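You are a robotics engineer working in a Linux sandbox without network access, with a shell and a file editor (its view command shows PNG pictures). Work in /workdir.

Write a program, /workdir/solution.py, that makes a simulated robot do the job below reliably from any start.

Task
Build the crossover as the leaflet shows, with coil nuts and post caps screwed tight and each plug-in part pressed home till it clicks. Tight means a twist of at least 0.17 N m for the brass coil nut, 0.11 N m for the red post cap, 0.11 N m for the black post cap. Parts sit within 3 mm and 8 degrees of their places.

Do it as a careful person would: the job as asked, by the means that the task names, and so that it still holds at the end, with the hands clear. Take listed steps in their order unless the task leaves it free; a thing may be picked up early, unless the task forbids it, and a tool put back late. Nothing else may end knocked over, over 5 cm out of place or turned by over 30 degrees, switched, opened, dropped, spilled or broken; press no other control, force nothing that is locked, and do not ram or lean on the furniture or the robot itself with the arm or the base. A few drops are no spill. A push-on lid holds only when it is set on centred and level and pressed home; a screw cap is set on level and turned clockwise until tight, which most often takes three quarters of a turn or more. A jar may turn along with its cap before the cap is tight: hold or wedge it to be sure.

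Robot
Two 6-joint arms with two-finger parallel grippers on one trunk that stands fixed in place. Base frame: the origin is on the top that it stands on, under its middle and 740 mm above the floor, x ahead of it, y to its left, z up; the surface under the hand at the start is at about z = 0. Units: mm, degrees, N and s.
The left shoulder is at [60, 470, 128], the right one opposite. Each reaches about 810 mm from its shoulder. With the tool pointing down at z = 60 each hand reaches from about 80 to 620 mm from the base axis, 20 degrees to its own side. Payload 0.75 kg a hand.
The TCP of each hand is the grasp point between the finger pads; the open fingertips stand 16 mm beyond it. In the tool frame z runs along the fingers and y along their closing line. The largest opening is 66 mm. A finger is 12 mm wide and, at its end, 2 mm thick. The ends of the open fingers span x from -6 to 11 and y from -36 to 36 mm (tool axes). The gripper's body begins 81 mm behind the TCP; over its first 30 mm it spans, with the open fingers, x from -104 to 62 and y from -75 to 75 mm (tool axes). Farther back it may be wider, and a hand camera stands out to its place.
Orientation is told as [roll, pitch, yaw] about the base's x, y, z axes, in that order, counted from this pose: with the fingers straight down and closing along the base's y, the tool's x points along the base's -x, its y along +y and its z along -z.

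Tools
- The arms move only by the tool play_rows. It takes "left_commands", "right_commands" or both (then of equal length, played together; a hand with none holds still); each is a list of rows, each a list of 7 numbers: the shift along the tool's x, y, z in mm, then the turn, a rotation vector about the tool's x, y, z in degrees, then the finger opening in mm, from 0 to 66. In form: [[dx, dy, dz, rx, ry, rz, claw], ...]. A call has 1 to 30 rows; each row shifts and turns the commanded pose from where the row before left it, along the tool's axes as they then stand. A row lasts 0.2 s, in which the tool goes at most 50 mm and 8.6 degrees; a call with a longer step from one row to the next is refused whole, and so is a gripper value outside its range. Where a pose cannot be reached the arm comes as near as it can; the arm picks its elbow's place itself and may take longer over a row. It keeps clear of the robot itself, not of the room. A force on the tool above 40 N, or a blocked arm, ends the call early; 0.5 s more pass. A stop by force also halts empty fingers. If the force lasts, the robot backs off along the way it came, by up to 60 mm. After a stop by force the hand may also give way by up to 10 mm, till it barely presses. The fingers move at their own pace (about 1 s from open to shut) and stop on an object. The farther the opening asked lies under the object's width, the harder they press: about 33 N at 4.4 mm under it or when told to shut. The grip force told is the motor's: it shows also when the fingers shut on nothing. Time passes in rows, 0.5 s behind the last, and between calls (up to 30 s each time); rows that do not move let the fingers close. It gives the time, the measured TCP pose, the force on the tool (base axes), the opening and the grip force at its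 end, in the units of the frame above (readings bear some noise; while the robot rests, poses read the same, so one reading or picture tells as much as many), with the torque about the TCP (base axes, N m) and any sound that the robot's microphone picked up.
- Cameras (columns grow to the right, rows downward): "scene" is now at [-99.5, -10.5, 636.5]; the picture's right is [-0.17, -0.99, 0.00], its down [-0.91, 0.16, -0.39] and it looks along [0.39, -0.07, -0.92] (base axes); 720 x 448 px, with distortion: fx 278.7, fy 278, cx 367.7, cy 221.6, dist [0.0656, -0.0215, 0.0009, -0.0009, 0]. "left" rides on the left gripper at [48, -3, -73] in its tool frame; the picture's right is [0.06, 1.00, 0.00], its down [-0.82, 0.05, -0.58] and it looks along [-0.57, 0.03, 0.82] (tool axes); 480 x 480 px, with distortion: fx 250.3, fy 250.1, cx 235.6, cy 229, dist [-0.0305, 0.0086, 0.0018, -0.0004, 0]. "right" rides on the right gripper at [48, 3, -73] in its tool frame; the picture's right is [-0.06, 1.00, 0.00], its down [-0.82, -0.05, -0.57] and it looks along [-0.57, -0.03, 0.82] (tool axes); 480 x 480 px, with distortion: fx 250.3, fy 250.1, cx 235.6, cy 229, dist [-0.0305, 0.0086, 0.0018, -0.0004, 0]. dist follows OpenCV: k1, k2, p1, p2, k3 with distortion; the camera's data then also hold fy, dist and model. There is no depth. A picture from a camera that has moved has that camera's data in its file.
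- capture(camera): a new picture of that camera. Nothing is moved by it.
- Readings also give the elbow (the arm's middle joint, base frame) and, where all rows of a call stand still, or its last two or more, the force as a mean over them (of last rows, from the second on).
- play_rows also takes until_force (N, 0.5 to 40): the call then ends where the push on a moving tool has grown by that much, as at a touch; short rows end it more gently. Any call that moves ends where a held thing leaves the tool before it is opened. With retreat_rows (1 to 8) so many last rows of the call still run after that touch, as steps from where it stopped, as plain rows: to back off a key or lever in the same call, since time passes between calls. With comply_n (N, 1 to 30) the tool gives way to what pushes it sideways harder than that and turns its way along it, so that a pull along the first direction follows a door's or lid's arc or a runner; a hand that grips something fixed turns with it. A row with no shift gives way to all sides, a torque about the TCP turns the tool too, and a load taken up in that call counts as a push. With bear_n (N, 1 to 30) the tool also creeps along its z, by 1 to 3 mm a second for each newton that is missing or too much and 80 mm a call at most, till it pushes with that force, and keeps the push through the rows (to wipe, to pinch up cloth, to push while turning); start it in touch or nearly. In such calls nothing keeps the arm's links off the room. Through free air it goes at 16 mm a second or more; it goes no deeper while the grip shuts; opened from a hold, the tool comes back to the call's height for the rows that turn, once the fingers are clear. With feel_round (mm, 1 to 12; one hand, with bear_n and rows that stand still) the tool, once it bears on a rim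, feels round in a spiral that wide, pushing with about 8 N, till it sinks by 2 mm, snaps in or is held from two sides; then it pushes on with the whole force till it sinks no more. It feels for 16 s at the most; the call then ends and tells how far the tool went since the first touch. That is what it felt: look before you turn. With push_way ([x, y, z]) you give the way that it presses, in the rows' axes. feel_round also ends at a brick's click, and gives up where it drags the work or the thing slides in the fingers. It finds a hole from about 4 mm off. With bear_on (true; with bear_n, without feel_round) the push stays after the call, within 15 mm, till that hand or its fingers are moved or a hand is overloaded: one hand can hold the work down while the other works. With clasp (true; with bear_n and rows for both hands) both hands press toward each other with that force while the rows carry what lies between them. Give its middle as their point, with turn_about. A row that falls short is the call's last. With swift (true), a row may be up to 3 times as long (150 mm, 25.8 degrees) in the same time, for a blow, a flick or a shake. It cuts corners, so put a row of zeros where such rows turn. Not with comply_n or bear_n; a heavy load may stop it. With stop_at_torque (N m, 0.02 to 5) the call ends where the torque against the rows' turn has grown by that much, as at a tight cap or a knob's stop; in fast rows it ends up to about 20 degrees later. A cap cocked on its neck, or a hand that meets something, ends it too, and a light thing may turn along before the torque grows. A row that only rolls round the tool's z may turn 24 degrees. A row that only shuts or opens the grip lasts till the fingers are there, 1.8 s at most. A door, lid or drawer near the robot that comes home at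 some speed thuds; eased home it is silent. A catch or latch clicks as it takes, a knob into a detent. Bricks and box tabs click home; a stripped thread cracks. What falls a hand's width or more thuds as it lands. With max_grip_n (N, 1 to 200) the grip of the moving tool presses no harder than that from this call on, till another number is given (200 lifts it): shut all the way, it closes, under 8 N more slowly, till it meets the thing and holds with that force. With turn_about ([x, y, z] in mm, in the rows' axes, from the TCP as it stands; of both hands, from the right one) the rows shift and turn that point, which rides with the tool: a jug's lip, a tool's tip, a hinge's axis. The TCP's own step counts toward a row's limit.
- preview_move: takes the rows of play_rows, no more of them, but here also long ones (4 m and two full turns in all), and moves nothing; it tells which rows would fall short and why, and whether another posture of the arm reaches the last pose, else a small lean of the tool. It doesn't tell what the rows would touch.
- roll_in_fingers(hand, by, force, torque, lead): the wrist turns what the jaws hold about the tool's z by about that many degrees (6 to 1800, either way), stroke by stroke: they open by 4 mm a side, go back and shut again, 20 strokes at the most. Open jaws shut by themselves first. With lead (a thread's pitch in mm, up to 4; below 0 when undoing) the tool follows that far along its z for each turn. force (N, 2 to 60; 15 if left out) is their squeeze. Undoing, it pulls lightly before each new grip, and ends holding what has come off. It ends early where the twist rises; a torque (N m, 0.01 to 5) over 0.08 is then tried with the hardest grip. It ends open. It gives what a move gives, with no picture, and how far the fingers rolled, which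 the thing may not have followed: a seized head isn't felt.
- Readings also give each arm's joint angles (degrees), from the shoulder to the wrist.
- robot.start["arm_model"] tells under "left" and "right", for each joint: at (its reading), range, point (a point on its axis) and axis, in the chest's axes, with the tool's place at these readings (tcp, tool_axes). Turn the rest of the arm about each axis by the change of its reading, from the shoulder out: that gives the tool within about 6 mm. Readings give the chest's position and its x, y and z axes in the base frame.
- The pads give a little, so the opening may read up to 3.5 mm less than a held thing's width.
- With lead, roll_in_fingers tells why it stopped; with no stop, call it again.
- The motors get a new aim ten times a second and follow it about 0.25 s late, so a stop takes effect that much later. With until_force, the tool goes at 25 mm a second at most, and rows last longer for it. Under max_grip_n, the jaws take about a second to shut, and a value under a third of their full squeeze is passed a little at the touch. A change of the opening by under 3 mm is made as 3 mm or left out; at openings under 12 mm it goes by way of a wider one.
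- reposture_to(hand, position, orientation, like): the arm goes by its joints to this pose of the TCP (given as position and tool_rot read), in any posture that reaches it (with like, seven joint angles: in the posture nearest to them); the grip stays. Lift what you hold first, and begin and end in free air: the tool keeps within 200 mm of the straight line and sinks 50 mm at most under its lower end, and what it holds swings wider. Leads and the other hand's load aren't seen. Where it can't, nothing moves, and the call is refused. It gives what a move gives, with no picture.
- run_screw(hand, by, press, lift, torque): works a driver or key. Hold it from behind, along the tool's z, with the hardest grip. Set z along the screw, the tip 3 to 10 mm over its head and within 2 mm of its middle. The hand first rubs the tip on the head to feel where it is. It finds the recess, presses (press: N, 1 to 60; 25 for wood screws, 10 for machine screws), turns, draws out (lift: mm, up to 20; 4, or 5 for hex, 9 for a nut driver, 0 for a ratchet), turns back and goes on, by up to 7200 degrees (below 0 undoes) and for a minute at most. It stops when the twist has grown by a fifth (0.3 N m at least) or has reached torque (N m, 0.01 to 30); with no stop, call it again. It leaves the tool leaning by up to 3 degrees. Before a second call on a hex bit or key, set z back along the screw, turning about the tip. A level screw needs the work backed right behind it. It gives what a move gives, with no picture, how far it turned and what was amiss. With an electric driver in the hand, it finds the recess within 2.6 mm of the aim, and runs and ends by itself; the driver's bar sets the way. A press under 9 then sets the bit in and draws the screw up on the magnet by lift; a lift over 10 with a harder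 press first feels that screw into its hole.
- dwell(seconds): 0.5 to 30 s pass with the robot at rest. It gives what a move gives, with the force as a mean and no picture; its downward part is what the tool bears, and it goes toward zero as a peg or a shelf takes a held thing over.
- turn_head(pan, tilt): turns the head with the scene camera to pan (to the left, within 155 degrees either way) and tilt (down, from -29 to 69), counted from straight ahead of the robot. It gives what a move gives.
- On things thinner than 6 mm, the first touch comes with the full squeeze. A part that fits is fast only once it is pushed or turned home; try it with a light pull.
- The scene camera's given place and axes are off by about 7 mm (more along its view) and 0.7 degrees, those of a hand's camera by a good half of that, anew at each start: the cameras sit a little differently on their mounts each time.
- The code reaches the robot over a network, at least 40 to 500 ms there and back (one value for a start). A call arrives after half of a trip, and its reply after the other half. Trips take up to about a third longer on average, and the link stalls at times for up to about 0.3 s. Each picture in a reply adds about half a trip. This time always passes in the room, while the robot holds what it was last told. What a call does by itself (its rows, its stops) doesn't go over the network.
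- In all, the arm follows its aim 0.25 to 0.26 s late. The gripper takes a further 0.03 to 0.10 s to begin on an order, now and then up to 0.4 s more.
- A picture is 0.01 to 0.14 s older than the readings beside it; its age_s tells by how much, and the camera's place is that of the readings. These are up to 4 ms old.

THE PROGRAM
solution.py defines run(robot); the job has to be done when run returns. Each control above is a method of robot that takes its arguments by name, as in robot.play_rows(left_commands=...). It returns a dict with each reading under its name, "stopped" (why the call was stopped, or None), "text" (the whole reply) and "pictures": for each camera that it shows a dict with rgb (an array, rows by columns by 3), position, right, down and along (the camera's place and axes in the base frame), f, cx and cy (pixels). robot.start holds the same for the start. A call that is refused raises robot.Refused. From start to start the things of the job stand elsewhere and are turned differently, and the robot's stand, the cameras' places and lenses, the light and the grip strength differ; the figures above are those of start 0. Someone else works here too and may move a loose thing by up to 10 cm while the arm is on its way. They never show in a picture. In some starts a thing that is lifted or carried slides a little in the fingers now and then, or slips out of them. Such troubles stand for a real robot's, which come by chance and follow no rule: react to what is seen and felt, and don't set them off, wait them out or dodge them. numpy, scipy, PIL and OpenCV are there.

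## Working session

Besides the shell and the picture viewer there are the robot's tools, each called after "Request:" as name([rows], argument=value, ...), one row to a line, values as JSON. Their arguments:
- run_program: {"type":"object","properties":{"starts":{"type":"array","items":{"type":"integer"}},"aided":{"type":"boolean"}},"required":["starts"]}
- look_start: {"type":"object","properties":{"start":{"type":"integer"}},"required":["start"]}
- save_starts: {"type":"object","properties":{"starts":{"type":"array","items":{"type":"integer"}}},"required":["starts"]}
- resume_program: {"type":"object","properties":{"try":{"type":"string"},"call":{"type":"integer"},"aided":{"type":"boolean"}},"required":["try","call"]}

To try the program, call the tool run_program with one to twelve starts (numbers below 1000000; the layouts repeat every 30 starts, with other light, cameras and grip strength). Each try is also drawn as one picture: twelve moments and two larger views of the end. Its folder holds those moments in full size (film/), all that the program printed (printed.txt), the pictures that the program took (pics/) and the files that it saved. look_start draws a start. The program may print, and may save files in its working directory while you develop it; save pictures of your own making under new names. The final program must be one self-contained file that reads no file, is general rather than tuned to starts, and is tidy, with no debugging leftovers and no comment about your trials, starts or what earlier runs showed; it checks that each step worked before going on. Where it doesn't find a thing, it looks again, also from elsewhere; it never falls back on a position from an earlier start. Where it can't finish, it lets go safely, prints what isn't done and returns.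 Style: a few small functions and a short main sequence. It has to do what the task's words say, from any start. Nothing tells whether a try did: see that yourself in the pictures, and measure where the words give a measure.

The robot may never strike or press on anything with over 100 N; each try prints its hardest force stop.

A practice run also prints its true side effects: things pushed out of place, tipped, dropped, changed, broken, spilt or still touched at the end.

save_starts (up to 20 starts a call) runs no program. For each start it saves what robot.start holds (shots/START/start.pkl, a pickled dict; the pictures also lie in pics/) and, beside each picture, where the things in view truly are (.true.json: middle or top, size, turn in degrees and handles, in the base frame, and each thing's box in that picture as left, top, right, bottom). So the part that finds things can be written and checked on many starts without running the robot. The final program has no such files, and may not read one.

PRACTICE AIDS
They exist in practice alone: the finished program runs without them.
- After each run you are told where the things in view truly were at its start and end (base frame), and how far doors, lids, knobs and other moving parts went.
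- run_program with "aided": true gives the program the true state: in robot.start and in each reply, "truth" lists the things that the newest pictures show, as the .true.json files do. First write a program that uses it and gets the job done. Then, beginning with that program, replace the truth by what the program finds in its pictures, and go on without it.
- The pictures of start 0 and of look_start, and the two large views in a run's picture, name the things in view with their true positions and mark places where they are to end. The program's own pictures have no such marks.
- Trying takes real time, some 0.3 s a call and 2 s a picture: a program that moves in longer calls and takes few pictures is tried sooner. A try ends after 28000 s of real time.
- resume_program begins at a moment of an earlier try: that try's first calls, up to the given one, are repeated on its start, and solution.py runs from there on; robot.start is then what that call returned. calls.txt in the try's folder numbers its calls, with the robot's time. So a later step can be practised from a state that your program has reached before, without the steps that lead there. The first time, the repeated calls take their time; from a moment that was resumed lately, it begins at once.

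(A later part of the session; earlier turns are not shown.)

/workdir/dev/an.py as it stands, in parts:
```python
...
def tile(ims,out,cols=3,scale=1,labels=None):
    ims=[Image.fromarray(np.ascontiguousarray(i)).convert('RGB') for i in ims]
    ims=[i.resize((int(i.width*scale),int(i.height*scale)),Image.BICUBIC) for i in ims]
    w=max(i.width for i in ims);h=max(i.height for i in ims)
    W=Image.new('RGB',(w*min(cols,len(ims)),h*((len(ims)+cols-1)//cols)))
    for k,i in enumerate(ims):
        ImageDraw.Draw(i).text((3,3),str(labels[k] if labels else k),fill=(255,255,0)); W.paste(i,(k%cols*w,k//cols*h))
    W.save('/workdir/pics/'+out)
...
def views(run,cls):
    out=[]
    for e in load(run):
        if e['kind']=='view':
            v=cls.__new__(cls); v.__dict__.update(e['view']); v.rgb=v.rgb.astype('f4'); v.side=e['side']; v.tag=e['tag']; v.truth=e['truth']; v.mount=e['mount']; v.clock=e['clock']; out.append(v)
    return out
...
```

```bash
cd /workdir; ls; ls dev dev/src runs
```

```text
dev
pics
runs
shots
solution.py
start0
dev:
an.py
b1.py
b2.pkl
b2.py
b3.py
b4.py
b5.py
b6.py
b7.py
b8.pkl
b8.py
build.sh
c1.py
e2.py
e3.py
e4.py
e5.py
e6.py
f1.py
f2.py
f3.pkl
f3.py
j1.py
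j2.py
logwrap.py
mont.py
p1.py
sol.py
src
v1.py
xcommon.py
xlib.py

dev/src:
10_geometry.py
20_vision.py
30_board.py
40_arm.py
50_setup.py

runs:
002_start1
004_start0
005_start0
005_start3
005_start5
006_start0
007_start3
007_start5
008_start3
008_start5
009_start3
010_start3
011_start3
012_start0
012_start5
012_start7
013_start5
014_start5
015_start5
016_start5
017_start3
018_start3
019_start3
020_start3
021_start3
022_start3
023_start3
```

```bash
cd /workdir/dev; cat build.sh; for f in src/*.py; do echo "#### $f"; cat $f; done
```

```text
#!/bin/bash
# build.sh            -> final program;  build.sh exp.py -> program + experiment (its run() wins)
cd /workdir/dev; cat src/*.py > /workdir/solution.py
if [ -n "$1" ]; then cat logwrap.py "$@" >> /workdir/solution.py; fi
cat src/*.py > sol.py
python3 -m py_compile /workdir/solution.py && rm -rf /workdir/__pycache__
#### src/10_geometry.py
from collections import namedtuple

import cv2
import numpy as np
from numpy.linalg import inv, norm
from scipy.optimize import least_squares
from scipy.spatial.transform import Rotation


# ---------------------------------------------------------------- poses (4 x 4, mm and degrees)

def pose(place=(0, 0, 0), turn=(0, 0, 0)):
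    frame = np.eye(4)
    frame[:3, :3] = Rotation.from_rotvec(turn, degrees=True).as_matrix()
    frame[:3, 3] = place
    return frame


def from_axes(place, axes):
    frame = pose(place)
    frame[:3, :3] = Rotation.from_matrix(np.transpose(axes)).as_matrix()
    return frame


def twist(six):
    return pose(six[:3], six[3:])


def untwist(frame):
    return np.r_[frame[:3, 3], Rotation.from_matrix(frame[:3, :3]).as_rotvec(degrees=True)]


def apply(frame, points):
    return np.asarray(points, float) @ frame[:3, :3].T + frame[:3, 3]


def raised(frame, height):
    return pose((0, 0, height)) @ frame


def unit(vectors):
    return vectors / (norm(vectors, axis=-1, keepdims=True) + 1e-12)


FINGERS_DOWN = pose(turn=(0, 180, 0))


def downward(place, yaw=0.0, pitch=0.0):
    return pose(place, (0, 0, yaw)) @ pose(turn=(0, pitch, 0)) @ FINGERS_DOWN


class Trouble(Exception):
    """A step did not work."""


#### src/20_vision.py
# ---------------------------------------------------------------- fitting outlines to a picture

class View:
    """A picture with its lens and the pose that its camera is read at."""

    def __init__(self, picture):
        self.rgb = picture["rgb"].astype(np.float32)
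        self.focal = np.array([picture["f"], picture["fy"]])
        self.middle = np.array([picture["cx"], picture["cy"]])
        self.dist = picture["dist"]
        self.read = from_axes(picture["position"], [picture[k] for k in ("right", "down", "along")])
        self.pose = self.read

    def project(self, points):
        x, y = np.moveaxis(points[..., :2] / np.maximum(points[..., 2:], 1), -1, 0)
        k1, k2, p1, p2, _ = self.dist
        r = np.minimum(x * x + y * y, 4)
        gain = 1 + k1 * r + k2 * r * r
        bent = [x * gain + 2 * p1 * x * y + p2 * (r + 2 * x * x), y * gain + 2 * p2 * x * y + p1 * (r + 2 * y * y)]
        return np.stack(bent, -1) * self.focal + self.middle

    def pixels(self, frame, points):
        return self.project(apply(inv(self.pose) @ frame, points))

    def sample(self, pixels, image=None):
        pixels = pixels.astype(np.float32)
        return cv2.remap(self.rgb if image is None else image, pixels[..., 0], pixels[..., 1],
                         cv2.INTER_LINEAR, borderMode=cv2.BORDER_REPLICATE)

    def contains(self, pixels):
        return ((pixels > 3) & (pixels < np.array(self.rgb.shape[1::-1]) - 4)).all(-1)


# An edge point is a row: place (3), direction (3), outward normal (3), colour contrast (3), thin-line flag.
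BRIGHT, DARK, GREENER, REDDER = np.array([[.5, .5, .5], [-.5, -.5, -.5], [-1, 1, 0], [1, -1, 0]])


def edges(points, along, outward, contrast, thin=False):
    columns = np.broadcast_arrays(points, along, outward, contrast)
    return np.c_[np.hstack(columns), np.full(len(points), thin)]


def segment(a, b, outward, contrast, thin=False, step=2.0, trim=1.5):
    a, b = np.array(a, float), np.array(b, float)
    length = norm(b - a)
    run = np.linspace(trim, length - trim, max(2, int(length / step)))
    return edges(a + run[:, None] * unit(b - a), unit(b - a), outward, contrast, thin)


def circle(middle, radius, contrast, thin=False, step=2.0):
    angle = np.linspace(0, 2 * np.pi, max(10, int(2 * np.pi * radius / step)), endpoint=False)
    outward = np.c_[np.cos(angle), np.sin(angle), 0 * angle]
    return edges(middle + radius * outward, np.cross((0, 0, 1), outward), outward, contrast, thin)


def rectangle(middle, half, contrast, thin=False, step=2.0):
    sides = [((1, 0, 0), (0, 1, 0)), ((0, 1, 0), (1, 0, 0)), ((-1, 0, 0), (0, 1, 0)), ((0, -1, 0), (1, 0, 0))]
    half = np.array([*half, 0])
    return np.vstack([segment(middle + half * np.subtract(out, run), middle + half * np.add(out, run),
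                              out, contrast, thin, step) for out, run in sides])


def edge_candidates(view, frame, outline, span):
    """Searches across each edge point. Gives pixels, normals, and the offsets and strengths of what lies there."""
    at = view.pixels(frame, outline[:, :3])
    along = unit(view.pixels(frame, outline[:, :3] + .1 * outline[:, 3:6]) - at)
    normal = along[:, ::-1] * (1, -1)
    normal *= np.sign(((view.pixels(frame, outline[:, :3] + .1 * outline[:, 6:9]) - at) * normal).sum(1))[:, None]
    steps = np.arange(-span - 3, span + 3.1, .5)
    grid = at[:, None] + steps[:, None] * normal[:, None]
    profile = sum(view.sample(grid + k * along[:, None]) for k in (-1, 0, 1)) / 3
    level = cv2.blur(profile, (13, 1))[:, 6:-6] + 15
    step = ((profile[:, 4:-8] - profile[:, 8:-4]) / level * outline[:, None, 9:12]).sum(2)
    sides = profile[:, 1:-11].mean(2), profile[:, 11:-1].mean(2)
    crest = profile[:, 6:-6].mean(2)
    ridge = (crest - sum(sides) / 2) / level.mean(2) * (crest > np.maximum(*sides) + 2)
    score = np.maximum(np.where(outline[:, 12:] > 0, ridge, step), 0)
    before, here, after = score[:, :-2], score[:, 1:-1], score[:, 2:]
    offset = steps[7:-7] + np.clip(.25 * (before - after) / np.minimum(before - 2 * here + after, -1e-6), -.25, .25)
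    return at, normal, offset, np.where((here > before) & (here >= after), here ** 2 / (here ** 2 + .01), 0)


Fit = namedtuple("Fit", "frame share count")


def fit_outline(view, outline_of, start, leeway, widths=(5, 3, 2, 1.2, .8, .6), axes=np.eye(4)):
    """Moves a rigid model from start till its edges lie on the picture's.

    leeway is how far it is expected to shift and turn along axes, which ride with it."""
    def frame_at(six):
        return start @ axes @ twist(six) @ inv(axes)

    six, stiffness = np.zeros(6), 1 / np.square(leeway)
    for width in widths:
        frame = frame_at(six)
        outline = outline_of(frame)
        outline = outline[view.contains(view.pixels(frame, outline[:, :3]))]
        if len(outline) < 8:
            return Fit(start, 0.0, 0.0)
        at, normal, offset, strength = edge_candidates(view, frame, outline, np.ceil(2.5 * width))
        slopes = np.stack([((view.pixels(frame_at(six + .01 * e), outline[:, :3]) - at) * normal).sum(1) / .01
                           for e in np.eye(6)], 1)
        change = np.zeros(6)
        for _ in range(5):
            weight = strength * np.exp(-.5 * ((offset - (slopes @ change)[:, None]) / width) ** 2)
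            total = weight.sum(1)
            found, trust = (weight * offset).sum(1) / (total + 1e-9), total / (total + .15)
            pull = slopes.T * trust / width ** 2
            change = np.linalg.solve(pull @ slopes + np.diag(stiffness), pull @ found - stiffness * six)
        six = six + change
    return Fit(frame_at(six), trust.mean(), trust.sum())


#### src/30_board.py
# ---------------------------------------------------------------- the board (x to the right, y away, z = 0 on its top)

BOARD_TOP = 22.6
SPOTS = {"L1": (-88, 36), "L2": (90, 36), "IN+": (-105, -52), "IN-": (-48, -52), "C1": (-22, 52),
         "C2": (30, 52), "C3": (-22, 0), "R1": (30, 0), "R2": (30, -52), "F1": (90, -52)}
SOCKETS = ("C1", "C2", "C3", "R1", "R2", "F1")
TRACKS = [((-105, -35), (-105, 0)), ((-105, 0), (-88, 36)), ((-88, 36), (-42, 49)), ((-3, 52), (11, 52)),
          ((50, 48.7), (90, 36)), ((90, 36), (118, 0)), ((118, 0), (118, -52)), ((60, -52), (60, -20)),
          ((60, -20), (49, -9.3)), ((11, 0), (-3, 0)), ((-48, 0), (-48, -35)), ((-31, -52), (11, -52))]


def spot(name, height=0.0):
    return np.array([*SPOTS[name], height])


def board_print():
    marks = [rectangle(np.zeros(3), (130, 85), GREENER, step=4),
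             circle(spot("L1"), 28.74, BRIGHT, thin=True), circle(spot("L2"), 21.68, BRIGHT, thin=True),
             circle(spot("IN+"), 15, REDDER), circle(spot("IN-"), 15, REDDER)]
    for name in SOCKETS:
        marks.append(rectangle(spot(name), (18.73, 10.18), BRIGHT, thin=True))
        for side in (-9.5, 9.5):
            marks += [circle(spot(name) + (side, 0, 0), 4.25, BRIGHT), circle(spot(name) + (side, 0, 0), 2, DARK)]
    for a, b in TRACKS:
        a, b = np.array([*a, 0.]), np.array([*b, 0.])
        across = np.cross(unit(b - a), (0, 0, 1))
        marks += [segment(a + 2.92 * out, b + 2.92 * out, out, BRIGHT, step=3, trim=3) for out in (across, -across)]
    return np.vstack(marks)


PRINT = board_print()


def match_board(view, guess, span, turns, heights=(-10, 0, 10)):
    """Coarse pose of the board: where its white print correlates best with the picture laid flat."""
    pattern = np.zeros((191, 281), np.float32)
    for x, y in np.round(PRINT[PRINT[:, 12] > 0, :2] + (140, 95)).astype(int):
        cv2.circle(pattern, (x, y), 1, 1, -1)
    pattern = cv2.GaussianBlur(pattern, (0, 0), 1.2) - cv2.GaussianBlur(pattern, (0, 0), 5)
    grey = cv2.GaussianBlur(np.log(view.rgb.mean(2) + 15), (0, 0), .8)
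    lines = np.minimum(cv2.morphologyEx(grey, cv2.MORPH_TOPHAT, np.ones((9, 9))), .4)
    lines = np.pad(cv2.GaussianBlur(lines, (0, 0), 1)[1:-1, 1:-1], 1)
    x, y = np.meshgrid(np.arange(-140 - span, 141 + span), np.arange(-95 - span, 96 + span))
    matches = []
    for frame in (guess @ pose((0, 0, height), (0, 0, turn)) for turn in turns for height in heights):
        flat = view.sample(view.pixels(frame, np.stack([x, y, 0 * x], -1)), lines)
        _, score, _, where = cv2.minMaxLoc(cv2.matchTemplate(flat, pattern, cv2.TM_CCORR))
        matches.append((score, frame @ pose((where[0] - span, where[1] - span, 0))))
    return max(matches, key=lambda match: match[0])[1]


#### src/40_arm.py
# ---------------------------------------------------------------- one arm with its camera

JOINTS = [0, 1, 3, 4, 5, 6]
FRICTION = np.array([.1, .9, .36, .05, .05, .15])
FINGER = np.array([(14.11, 13.9, -12), (8.67, .38, 16.55), (-1.08, -.15, 15.16), (-17.85, 4.61, -30)])


def finger_outline(gap):
    lines = []
    for side in (1, -1):
        corners = (FINGER + (0, gap / 2, 0)) * (1, side, 1)
        for a, b, outward in zip(corners, corners[1:], [(1, 0, 0), (0, -side, 0), (0, -side, 0)]):
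            lines.append(segment(a, b, outward, DARK, trim=2.5))
    return np.vstack(lines)


class Arm:
    """Moves and looks in true coordinates, once it has been calibrated on the board."""

    def __init__(self, robot, side):
        self.robot, self.side, self.reading = robot, side, robot.start
        self.sign = 1 if side == "left" else -1
        self.model = robot.start["arm_model"][side]
        self.chest = from_axes(robot.start["chest position"], robot.start["chest axes"])
        self.shoulder = apply(self.chest, self.model["point"][1])
        self.aim = self.read_pose()
        self.opening = 66.0
        self.read_mount = inv(self.aim) @ View(robot.start["pictures"][side]).read
        self.mount = self.read_mount
        self.offsets, self.bias, self.base = np.zeros(6), np.zeros(6), np.eye(4)

    def get(self, name):
        return self.reading[f"{self.side}_{name}"]

    def joints(self):
        return np.array(self.get("joint angles"))[JOINTS]

    def read_pose(self):
        turn = Rotation.from_euler("xyz", self.get("tool_rot"), degrees=True).as_rotvec(degrees=True)
        return pose(self.get("position"), turn) @ FINGERS_DOWN

    def forward(self, joints):
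        frame = self.chest
        for joint, angle in zip(JOINTS, joints):
            point = np.array(self.model["point"][joint])
            turn = pose(turn=unit(np.array(self.model["axis"][joint])) * (angle - self.model["at"][joint]))
            frame = frame @ pose(point - apply(turn, point)) @ turn
        return frame @ from_axes(self.model["tcp"], self.model["tool_axes"])

    def inverse(self, target):
        joints = self.joints()
        for _ in range(40):
            here = inv(self.forward(joints))
            error = untwist(here @ target)
            if norm(error) < .02:
                return joints
            slopes = np.stack([untwist(here @ self.forward(joints + .01 * e)) / .01 for e in np.eye(6)], 1)
            change = np.linalg.lstsq(slopes, error, rcond=None)[0]
            joints = joints + change / max(1, abs(change).max() / 15)
            joints[2] = max(joints[2], 2)
        raise Trouble(f"the {self.side} hand cannot reach {np.round(target[:3, 3])}")

    def correction(self, joints):
        """What turns a read pose into the true one."""
        return self.base @ self.forward(joints + self.offsets) @ inv(self.forward(joints))

    def pose(self):
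        return self.correction(self.joints()) @ self.read_pose()

    def look(self):
        view = View(self.robot.capture(camera=self.side)["pictures"][self.side])
        view.joints, view.gap = self.joints(), self.get("finger_gap")
        view.read_tool, view.tool = self.read_pose(), self.pose()
        view.pose = view.tool @ self.mount
        return view

    def call(self, control, **arguments):
        self.reading = getattr(self.robot, control)(**arguments)
        return self.reading

    def rows_to(self, aim, step=35.0):
        """Rows along the straight line from the present aim to a new one."""
        shift, turn = aim[:3, 3] - self.aim[:3, 3], untwist(inv(self.aim) @ aim)[3:]
        count = int(max(1, np.ceil(norm(shift) / step), np.ceil(norm(turn) / 8)))
        rows = []
        for _ in range(count):
            six = np.r_[shift @ self.aim[:3, :3], turn] / count
            rows.append([*map(float, six), float(self.opening)])
            self.aim = self.aim @ twist(six)
        return rows

    def still(self, count):
        return [[0.0] * 6 + [float(self.opening)]] * count

    def play(self, rows, **options):
        for first in range(0, len(rows), 30):
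            reply = self.call("play_rows", **{f"{self.side}_commands": rows[first:first + 30]}, **options)
            if reply["stopped"] or "bear_n" in options or any("out of reach" in key for key in reply):
                self.aim, self.bias = self.read_pose(), np.zeros(6)
                break
        return reply

    def solve(self, target):
        return self.inverse(inv(self.base) @ target) - self.offsets

    def go(self, *targets, step=35.0, **options):
        """The command runs ahead by each joint's friction, and is taken back at the end so that nothing creeps on."""
        joints, rows = self.inverse(self.read_pose()), []
        for target in targets:
            goal = self.solve(target)
            ahead = self.bias + FRICTION * np.clip((goal - joints) / .1, -1, 1)
            if abs(goal - joints).max() > .5:
                rows += self.rows_to(self.forward(joints + ahead))
            rows += self.rows_to(self.forward(goal + ahead), step)
            joints = goal
        return self.play(rows + self.still(2) + self.rows_to(self.forward(joints + self.bias)), **options)

    def grip(self, opening, **options):
        self.opening = opening
        self.play(self.still(1), **options)
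        return self.get("finger_gap")

    def correct(self, goal):
        self.bias = self.bias + .6 * (self.solve(goal) - self.inverse(self.read_pose()))
        self.go(goal)

    def settle(self, goal, within=(.5, .5, .8), tries=10):
        """In free air: goes on correcting till the readings say that the hand is at the goal."""
        for _ in range(tries):
            if (abs(goal[:3, 3] - self.pose()[:3, 3]) < within).all():
                break
            self.correct(goal)


def find_mount(arm, view):
    """Where the camera truly sits on the gripper, from the outline of the open fingers."""
    outline = finger_outline(view.gap)
    fits = [fit_outline(view, lambda _: outline, view.pose @ inv(arm.read_mount) @ pose(shift), (4, 4, 4, .1, .1, .1),
                        (8, 5, 3, 2, 1.2, .8, .6), arm.read_mount)
            for shift in [(0, 0, 0), (5, 0, 0), (-5, 0, 0), (0, 5, 0), (0, -5, 0)]]
    best = max(fits, key=lambda fit: fit.count)
    return untwist(inv(arm.read_mount) @ inv(best.frame) @ view.pose), best.share


def calibrate(arm, board, sightings):
    """Fits the joints' offsets, the arm's stand and the camera's tilt to pictures of the board."""
    mounts = [find_mount(arm, view) for view, _ in sightings]
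    clear = [six for six, share in mounts if share > .8 * max(share for _, share in mounts)]
    by_fingers = arm.read_mount @ twist(np.median(clear, 0))
    tips = pose((4, 0, 16))
    spread = np.array([.1, .4, .4, 6, 3, 6] + [20, 20, 8, .2, .2, 6] + [.4] * 3)

    def misfit(scaled):
        values = scaled * spread
        arm.offsets, arm.base = values[:6], pose(arm.shoulder) @ twist(values[6:12]) @ pose(-arm.shoulder)
        arm.mount = tips @ pose(turn=values[12:]) @ inv(tips) @ by_fingers
        errors = [untwist(inv(arm.correction(view.joints) @ view.read_tool) @ board @ camera @ inv(arm.mount))
                  for view, camera in sightings]
        return np.r_[np.ravel(np.divide(errors, [.5, .5, .5, .2, .2, .2])), scaled]

    solution = least_squares(misfit, np.zeros(15), method="lm", max_nfev=120)
    return np.sqrt(np.mean(np.square(misfit(solution.x))))


#### src/50_setup.py
# ---------------------------------------------------------------- finding the board and calibrating

def park(arm):
    here = arm.pose()
    arm.go(raised(here, max(0, 130 - here[2, 3])), downward((270, arm.sign * 300, 170)))


def sight_board(view, guess, span, turns):
    fit = fit_outline(view, lambda _: PRINT, match_board(view, guess, span, turns), (10, 10, 10, 4, 4, 4))
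    return fit.frame if fit.share > .5 and fit.count > 250 else None


def find_board(arm):
    for x, y in [(260, 50), (200, 50), (320, 50), (260, 150), (260, -20)]:
        arm.go(downward((x, arm.sign * y, 200), 0, 20))
        view = arm.look()
        board = sight_board(view, pose((290, 0, BOARD_TOP), (0, 0, -90)), 130, range(-18, 19, 3))
        if board is not None:
            return pose((*board[:2, 3], BOARD_TOP), (0, 0, -90))
    raise Trouble("the board was not found")


def survey_board(arm, board):
    """Looks at the board from several sides and calibrates the arm on it."""
    sightings, guess = [], board
    for x, y, z, yaw, pitch in [(20, 50, 140, 0, 20), (60, 70, 110, 0, 0), (20, 60, 110, -45, 10),
                                (-10, 30, 110, -90, 15), (-30, 0, 110, -90, -5), (-10, 100, 120, -45, 30)]:
        place = np.array([board[0, 3] + x, board[1, 3] + arm.sign * y, z])
        target = downward(place, arm.sign * yaw, pitch)
        while stretch(arm, target) > 590:
            target = pose(10 * unit(arm.shoulder - place)) @ target
        arm.go(target)
        view = arm.look()
        seen = sight_board(view, guess, 30, range(-15, 16, 3))
        if seen is not None:
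            sightings.append((view, inv(seen) @ view.pose))
            guess = seen
    if len(sightings) < 4:
        raise Trouble(f"the {arm.side} camera does not see the board well enough")
    calibrate(arm, board, sightings)
    return sightings


def stretch(arm, target):
    """Distance from the shoulder to the wrist; the arm is straight at about 605 mm."""
    return norm(apply(target, (0, 0, -200)) - arm.shoulder)
```

```bash
cd /workdir/dev; for f in logwrap.py xcommon.py an.py e6.py e5.py; do echo "#### $f"; cat $f; done
```

```text
#### logwrap.py

import pickle, time
np.set_printoptions(precision=2, suppress=True, linewidth=200)
LOG = []
_look = Arm.look
def look_logged(self, tag=""):
    view = _look(self)
    LOG.append(dict(kind="view", side=self.side, view=view.__dict__, tag=tag, clock=self.reading["clock"], truth=self.robot.last_truth if hasattr(self.robot, "last_truth") else None, mount=self.mount))
    return view
Arm.look = look_logged
class Spy:
    def __init__(self, robot):
        self._r = robot; self.start = robot.start; self.Refused = robot.Refused; self.last_truth = robot.start.get("truth"); self.n = 0
    def __getattr__(self, name):
        f = getattr(self._r, name)
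        def g(**k):
            r = f(**k); self.n += 1
            if r.get("truth"): self.last_truth = r["truth"]
            if name != "capture": LOG.append(dict(kind=name, n=self.n, args=k, reply={a: b for a, b in r.items() if a not in ("pictures", "truth")}))
            return r
        return g
def savelog():
    for e in LOG:
        if e["kind"] == "view": e["view"] = dict(e["view"]); e["view"]["rgb"] = e["view"]["rgb"].astype("u1")
    pickle.dump(LOG, open("log.pkl", "wb"))
def truth(robot, name, k=0):
    return [t for t in robot.last_truth if t["name"] == name][k]
STD = ("clock", "left_", "right_", "chest", "head", "left joints", "right joints")
def extra(r):
    return " | ".join(l for l in r["text"].split("\n") if not l.startswith(STD))
def say(arm, tag):
    r = arm.reading; p = arm.pose()
    print(f"[{arm.robot.n}] {tag}: p", p[:3, 3], "z-axis", np.degrees(p[:2, 2]), "F", arm.get("contact_force"), "M", arm.get("moment"), "gap", arm.get("finger_gap"), arm.get("grip_force"), "j7", arm.joints()[5], r["stopped"], extra(r))
#### xcommon.py
def setup(robot, sides=('left','right')):
    global BOARD, TOWORLD, THINGS
    arms=L,R=Arm(robot,'left'),Arm(robot,'right')
    park(R); BOARD=find_board(L)
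    tb=np.array(truth(robot,'crossover board')['centre']); tb[2]=BOARD_TOP
    TOWORLD=BOARD@inv(pose(tb,(0,0,-90)))
    for a in arms:
        if a.side in sides:
            S=survey_board(a,BOARD); print(a.side,len(S),a.offsets,untwist(a.base))
        park(a)
    THINGS=list(robot.start['truth'])
    LOG.append(dict(kind='world',toworld=TOWORLD,things=THINGS,board=BOARD))
    return arms
def where(robot,name,near=None):
    c=[t for t in robot.last_truth if t['name']==name] or [t for t in THINGS if t['name']==name]
    if near is not None: c.sort(key=lambda t:norm(apply(TOWORLD,t['centre'])[:2]-near[:2]))
    return c[0]
def cen(t): return apply(TOWORLD,t['centre'])
def tell(arm,name,near=None,tag=''):
    arm.look(tag or name); t=where(arm.robot,name,near)
    print('     truth',name,cen(t),'tilt',t['tilt'],'yaw',t['yaw'],t['foot_top_z'],'in tool',apply(inv(arm.pose()),cen(t)), {k:v for k,v in t.items() if k not in('name','centre','size','yaw','tilt','foot_top_z','box')})
def vsettle(arm,goal,tag,within=(.5,.5,.8),tries=10):
    out=[]
    for _ in range(tries):
        now=arm.pose(); e=goal[:3,3]-now[:3,3]; out.append(str(np.round(e,1)))
        if (abs(e)<within).all(): break
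        arm.correct(goal)
    print('   settle',tag,' '.join(out),'rot',untwist(inv(arm.pose())@goal)[3:])
def down_to(arm,goal,tag,above=25):
    arm.go(raised(goal,above)); vsettle(arm,raised(goal,above),tag+' above',(1,1,1.5),5)
    arm.go(goal); vsettle(arm,goal,tag)
def fetch(arm,name,near,z,opening,yaw=0):
    c=cen(where(arm.robot,name,near)); arm.opening=opening
    for k in range(4):
        g=downward((c[0],c[1],z),yaw); arm.go(raised(g,80)); arm.look(name); n=cen(where(arm.robot,name,c))
        if norm(n-c)>2: c=n; print('moved',n); continue
        down_to(arm,g,name,30); arm.look(name); n=cen(where(arm.robot,name,c))
        if norm(n-c)>2: c=n; print('moved',n); continue
        break
    arm.grip(0); say(arm,'gripped'); arm.go(raised(g,90)); tell(arm,name,c)
_play=Arm.play
def play_logged(self,rows,**o):
    r=_play(self,rows,**o); LOG[-1]['aim']=self.aim.copy(); LOG[-1]['side']=self.side; LOG[-1]['pose']=self.pose(); return r
Arm.play=play_logged
def probe(arm,name,top,depth,offsets,near=None):
    for d in offsets:
        g=pose((*d,0))@top; arm.go(raised(g,1.5)); arm.settle(raised(g,1.5)); p0=arm.pose()[:3,3]-top[:3,3]
        arm.go(raised(g,-depth),step=2); p1=arm.pose()[:3,3]-top[:3,3]
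        print(f'[{arm.robot.n}] probe',d,'from',p0,'to',p1,'F',arm.get('contact_force'),extra(arm.reading))
        arm.go(raised(g,4),step=3)
    arm.look(); print('board',cen(where(arm.robot,'crossover board'))-BOARD[:3,3])
def roll(arm,by,rate=12,dz=0,**o):
    n=int(np.ceil(abs(by)/rate)); rows=[[0,0,dz/n,0,0,by/n,float(arm.opening)]]*n
    arm.aim=arm.aim@pose((0,0,dz),(0,0,by)); return arm.play(rows+arm.still(2),**o)
def brief(arm,tag,ref):
    print(f"[{arm.robot.n}] {tag} j7 {arm.joints()[5]:.0f} p",arm.pose()[:3,3]-ref,'F',arm.get('contact_force'),'Mz',arm.get('moment')[2],'gap',arm.get('finger_gap'),arm.get('grip_force'),arm.reading['stopped'] or '',extra(arm.reading))
def coil_on(robot,L):
    fetch(L,'large coil',None,27,66)
    s=apply(BOARD,spot('L1'))
    g=downward((s[0],s[1],BOARD_TOP+22+34.5)); L.go(raised(g,35)); L.go(raised(g,1.5)); L.settle(raised(g,1.5)); L.go(raised(g,-36),step=4); say(L,'down')
    L.grip(66); L.go(raised(L.pose(),60)); tell(L,'large coil'); return s
def regrip(L,s,op=40,**o):
    L.grip(op); z=L.pose()[2,3]; roll(L,L.joints()[5]-160,24)
    h=downward((s[0],s[1],z),np.degrees(np.arctan2(-L.pose()[1,0],-L.pose()[0,0]))); L.go(h); L.settle(h); L.grip(0,**o)
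ARMS=[]
_init=Arm.__init__
def init_logged(self,*a): _init(self,*a); ARMS.append(self)
Arm.__init__=init_logged
def mark(tag):
    LOG.append(dict(kind='mark',tag=tag,n=ARMS[0].robot.n,arms=[{k:(v.copy() if hasattr(v,'copy') else v) for k,v in a.__dict__.items() if k not in('robot','reading')} for a in ARMS[:2]],world=(BOARD,TOWORLD,THINGS),
        readings=[{k:v for k,v in a.reading.items() if k not in('pictures','truth')} for a in ARMS[:2]])); print('MARK',tag,ARMS[0].robot.n)
def restore(robot,run,tag):
    global BOARD,TOWORLD,THINGS
    m=[e for e in pickle.load(open(f'/workdir/runs/{run}/log.pkl','rb')) if e['kind']=='mark' and e['tag']==tag][0]
    BOARD,TOWORLD,THINGS=m['world']; robot.n=m['n']; robot.last_truth=robot.last_truth or THINGS
    for d,r in zip(m['arms'],m['readings']):
        a=Arm.__new__(Arm); a.__dict__.update(d); a.robot=robot; a.reading=r; ARMS.append(a)
    return ARMS
#### an.py
import pickle, numpy as np, cv2, glob
from scipy.spatial.transform import Rotation as Rot
from PIL import Image, ImageDraw
def load(run): return pickle.load(open(f'/workdir/runs/{run}/log.pkl','rb'))
def K(p): return np.array([[p['f'],0,p['cx']],[0,p['fy'],p['cy']],[0,0,1]])
def camR(p):
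    U,_,V=np.linalg.svd(np.array([p['right'],p['down'],p['along']]).T); return U@V
def proj(p,R,t,P):
    c=(np.asarray(P,float)-t)@R
    x,y=c[...,0]/c[...,2],c[...,1]/c[...,2]; k1,k2,p1,p2,k3=p['dist']; r=x*x+y*y
    g=1+k1*r+k2*r*r
    return np.stack([p['f']*(x*g+2*p1*x*y+p2*(r+2*x*x))+p['cx'],p['fy']*(y*g+p1*(r+2*y*y)+2*p2*x*y)+p['cy']],-1)
def ortho(p,R,t,c,z,s=3,W=150,H=105):
    u=np.arange(-W*s,W*s+1)/s; v=np.arange(H*s,-H*s-1,-1)/s
    U,V=np.meshgrid(u,v); P=np.stack([c[0]+V,c[1]-U,np.full_like(U,z)],-1)
    q=proj(p,R,t,P).astype('f4'); q[((P-t)@R)[...,2]<10]=-1
    return cv2.remap(p['rgb'],q[...,0],q[...,1],cv2.INTER_CUBIC)
def tile(ims,out,cols=3,scale=1,labels=None):
    ims=[Image.fromarray(np.ascontiguousarray(i)).convert('RGB') for i in ims]
    ims=[i.resize((int(i.width*scale),int(i.height*scale)),Image.BICUBIC) for i in ims]
    w=max(i.width for i in ims);h=max(i.height for i in ims)
    W=Image.new('RGB',(w*min(cols,len(ims)),h*((len(ims)+cols-1)//cols)))
    for k,i in enumerate(ims):
        ImageDraw.Draw(i).text((3,3),str(labels[k] if labels else k),fill=(255,255,0)); W.paste(i,(k%cols*w,k//cols*h))
    W.save('/workdir/pics/'+out)
class FakeRobot:
    def __init__(s,n): s.start=pickle.load(open(f'/workdir/shots/{n}/start.pkl','rb'))
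def views(run,cls):
    out=[]
    for e in load(run):
        if e['kind']=='view':
            v=cls.__new__(cls); v.__dict__.update(e['view']); v.rgb=v.rgb.astype('f4'); v.side=e['side']; v.tag=e['tag']; v.truth=e['truth']; v.mount=e['mount']; v.clock=e['clock']; out.append(v)
    return out
def draw(v,pts,col=(255,0,255),im=None,scale=1,gamma=.7):
    if im is None: im=cv2.resize((255*(v.rgb/255)**gamma).astype('u1'),None,fx=scale,fy=scale,interpolation=cv2.INTER_CUBIC)
    for q in np.asarray(pts).reshape(-1,2):
        x,y=np.round((q+.5)*scale-.5).astype(int)
        if 0<=x<im.shape[1] and 0<=y<im.shape[0]: cv2.circle(im,(x,y),1 if scale>1.5 else 0,col,-1)
    return im
#### e6.py
def run(robot):
  robot=Spy(robot)
  try:
    L,R=restore(robot,'020_start3','setup')
    for name,sp,z in (('red capacitor','C2',42),('green resistor','R2',39)):
        t=where(robot,name); c=cen(t); R.opening=36
        g=downward((c[0],c[1],z),t['yaw']+180); R.go(raised(g,70)); down_to(R,g,name,30); tell(R,name)
        R.grip(0); say(R,'gripped')
        for k in range(4): R.go(raised(g,5*k+5),step=2); brief(R,'pull',g[:3,3])
        R.go(raised(g,70)); tell(R,name); tell(R,'grey parts tray')
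        s=apply(BOARD,spot(sp)); h=downward((s[0],s[1],BOARD_TOP+z-7),90); R.go(raised(h,50)); R.go(raised(h,10)); R.settle(raised(h,10)); tell(R,name)
        if sp=='C2': probe(R,name,h,5,[(0,0),(1,0),(1.7,0),(2.4,0),(-1,0),(-1.7,0),(0,1),(0,2),(0,-1),(0,-2)])
        R.go(raised(h,1.5)); R.settle(raised(h,1.5))
        for d in range(4,44,3):
            R.go(raised(h,-d),step=2); brief(R,'press %d'%d,h[:3,3])
            if 'click' in R.reading['text']: break
        tell(R,name); R.go(downward((s[0],s[1],R.pose()[2,3]),90)); R.grip(36); R.go(raised(h,50)); tell(R,name)
  finally: savelog()
#### e5.py
def run(robot):
  robot=Spy(robot)
  try:
    L,R=setup(robot); mark('setup'); s=coil_on(robot,L)
    fetch(L,'brass coil nut',s+(0,300,0),23.5,45)
    g=downward((s[0],s[1],BOARD_TOP+18.5+34.5)); L.go(raised(g,35)); L.go(raised(g,10)); L.settle(raised(g,10)); tell(L,'brass coil nut',s)
    L.go(raised(g,1.5)); L.settle(raised(g,1.5)); L.go(raised(g,-6),step=2); ref=g[:3,3]; brief(L,'on',ref)
    total=0
    for stroke in range(5):
        by=L.joints()[5]+160; total+=by
        r=roll(L,by,16,by/240,stop_at_torque=.12); brief(L,'roll %d'%total,ref)
        regrip(L,s); brief(L,'regrip',ref)
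    hit=0; mark('last')
    for k in range(60):
        by=3 if hit else 10; total+=by
        r=roll(L,by,3); brief(L,'roll %d'%total,ref)
        if L.get('moment')[2]>.12 or hit:
            hit+=1
            if hit%3==1: L.look(); print('   board',where(robot,'crossover board')['yaw'],'nut',where(robot,'brass coil nut',s)['yaw'],where(robot,'brass coil nut',s)['foot_top_z'],'coil',where(robot,'large coil')['yaw'])
        if hit>20 or L.joints()[5]<-160: break
  finally: savelog()
```

View /workdir/start0/pics/000_scene.png

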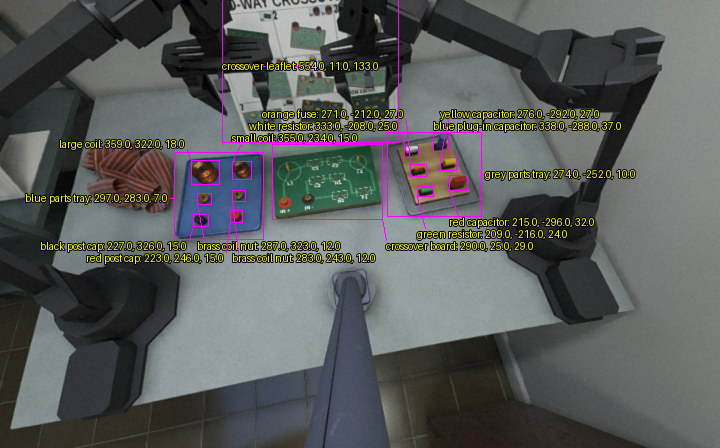

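```bash
cd /workdir/dev; cat > t1.py <<'E'
from an import *
from sol import View
V=views('008_start3',View)
print([(i,v.side,v.tag) for i,v in enumerate(V)])
ims=[v.rgb.astype('u1') for v in V[13:]]
tile(ims[:12],'t1.png',4,.8,[v.tag for v in V[13:]])
tile(ims[12:24],'t2.png',4,.8,[v.tag for v in V[25:]])
V=views('023_start3',View)+views('020_start3',View)[13:]
print([(i,v.side,v.tag) for i,v in enumerate(V)])
tile([v.rgb.astype('u1') for v in V][:20],'t3.png',5,.7,[v.tag for v in V])
E
python3 t1.py; cat /workdir/shots/3/pics/*scene.true.json | head -80
```

```text
[(0, 'left', ''), (1, 'left', ''), (2, 'left', ''), (3, 'left', ''), (4, 'left', ''), (5, 'left', ''), (6, 'left', ''), (7, 'right', ''), (8, 'right', ''), (9, 'right', ''), (10, 'right', ''), (11, 'right', ''), (12, 'right', ''), (13, 'left', 'large coil'), (14, 'left', 'large coil'), (15, 'left', 'small coil'), (16, 'left', 'small coil'), (17, 'left', 'brass coil nut'), (18, 'left', 'brass coil nut'), (19, 'left', 'brass coil nut'), (20, 'left', 'brass coil nut'), (21, 'right', 'blue plug-in capacitor'), (22, 'right', 'blue plug-in capacitor'), (23, 'right', 'red capacitor'), (24, 'right', 'red capacitor'), (25, 'right', 'yellow capacitor'), (26, 'right', 'yellow capacitor'), (27, 'right', 'white resistor'), (28, 'right', 'white resistor'), (29, 'right', 'green resistor'), (30, 'right', 'green resistor'), (31, 'right', 'orange fuse'), (32, 'right', 'orange fuse'), (33, 'left', 'red post cap'), (34, 'left', 'red post cap'), (35, 'left', 'black post cap'), (36, 'left', 'black post cap')]
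[(0, 'right', 'red capacitor'), (1, 'right', 'red capacitor'), (2, 'right', 'grey parts tray'), (3, 'right', 'red capacitor'), (4, 'right', ''), (5, 'right', 'red capacitor'), (6, 'right', 'red capacitor'), (7, 'right', 'green resistor'), (8, 'right', 'green resistor'), (9, 'right', 'grey parts tray'), (10, 'right', 'green resistor'), (11, 'right', 'green resistor'), (12, 'right', 'green resistor'), (13, 'left', 'large coil'), (14, 'left', 'large coil'), (15, 'left', 'large coil'), (16, 'left', 'large coil'), (17, 'left', 'brass coil nut'), (18, 'left', 'brass coil nut'), (19, 'left', 'brass coil nut'), (20, 'left', 'brass coil nut')]
{"time_s": 0.0, "things": [{"name": "large coil", "centre": [324.0, 270.0, 18.0], "size": [54.0, 54.0, 26.0], "yaw": -96.0, "tilt": 0, "foot_top_z": [5.0, 31.0], "box": [122, 316, 170, 359]}, {"name": "small coil", "centre": [316.0, 183.0, 15.0], "size": [40.0, 40.0, 20.0], "yaw": -96.0, "tilt": 0, "foot_top_z": [5.0, 25.0], "box": [191, 294, 222, 324]}, {"name": "brass coil nut", "centre": [253.0, 275.0, 12.0], "size": [25.0, 24.0, 13.0], "yaw": -96.0, "tilt": 0, "foot_top_z": [5.0, 18.0], "box": [165, 356, 188, 377]}, {"name": "brass coil nut", "centre": [245.0, 196.0, 12.0], "size": [25.0, 24.0, 13.0], "yaw": -96.0, "tilt": 0, "foot_top_z": [5.0, 18.0], "box": [222, 327, 242, 345]}, {"name": "blue plug-in capacitor", "centre": [302.0, -316.0, 37.0], "size": [34.0, 21.0, 59.0], "yaw": -87.0, "tilt": 0, "foot_top_z": [7.0, 66.0], "box": [408, 169, 423, 197]}, {"name": "red capacitor", "centre": [178.0, -322.0, 32.0], "size": [34.0, 16.0, 50.0], "yaw": -87.0, "tilt": 0, "foot_top_z": [7.0, 57.0], "box": [464, 189, 481, 214]}, {"name": "yellow capacitor", "centre": [240.0, -319.0, 27.0], "size": [34.0, 17.0, 40.0], "yaw": -87.0, "tilt": 0, "foot_top_z":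 [7.0, 47.0], "box": [435, 185, 451, 205]}, {"name": "white resistor", "centre": [298.0, -236.0, 25.0], "size": [34.0, 16.0, 35.0], "yaw": -87.0, "tilt": 0, "foot_top_z": [7.0, 42.0], "box": [385, 193, 402, 211]}, {"name": "green resistor", "centre": [174.0, -242.0, 24.0], "size": [34.0, 16.0, 35.0], "yaw": -87.0, "tilt": 0, "foot_top_z": [7.0, 42.0], "box": [443, 212, 460, 230]}, {"name": "orange fuse", "centre": [236.0, -239.0, 27.0], "size": [34.0, 16.0, 39.0], "yaw": -87.0, "tilt": 0, "foot_top_z": [7.0, 46.0], "box": [413, 201, 430, 221]}, {"name": "red post cap", "centre": [185.0, 202.0, 15.0], "size": [22.0, 21.0, 20.0], "yaw": -96.0, "tilt": 0, "foot_top_z": [5.0, 25.0], "box": [249, 344, 268, 367]}, {"name": "black post cap", "centre": [193.0, 281.0, 15.0], "size": [22.0, 21.0, 20.0], "yaw": -96.0, "tilt": 0, "foot_top_z": [5.0, 25.0], "box": [192, 376, 213, 401]}, {"name": "crossover board", "centre": [240.0, -25.0, 29.0], "size": [260.0, 170.0, 57.0], "yaw": -90.0, "tilt": 0, "foot_top_z": [0.0, 57.0], "box": [245, 217, 433, 335]}, {"name": "blue parts tray", "centre": [261.0, 234.0, 7.0], "size": [190.0, 220.0, 13.0], "yaw": -96.0, "tilt": 0, "foot_top_z": [0.0, 13.0], "box": [111, 284, 308, 440]}, {"name": "crossover leaflet", "centre": [509.0, -77.0, 133.0], "size": [420.0, 193.0, 265.0], "yaw": -91.0, "tilt": 0, "foot_top_z": [0.0, 265.0], "box": [126, 50, 364, 278]}, {"name": "grey parts tray", "centre": [238.0, -279.0, 10.0], "size": [190.0, 220.0, 19.0], "yaw": -87.0, "tilt": 0, "foot_top_z": [0.0, 19.0], "box": [359, 182, 499, 254]}]}
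```

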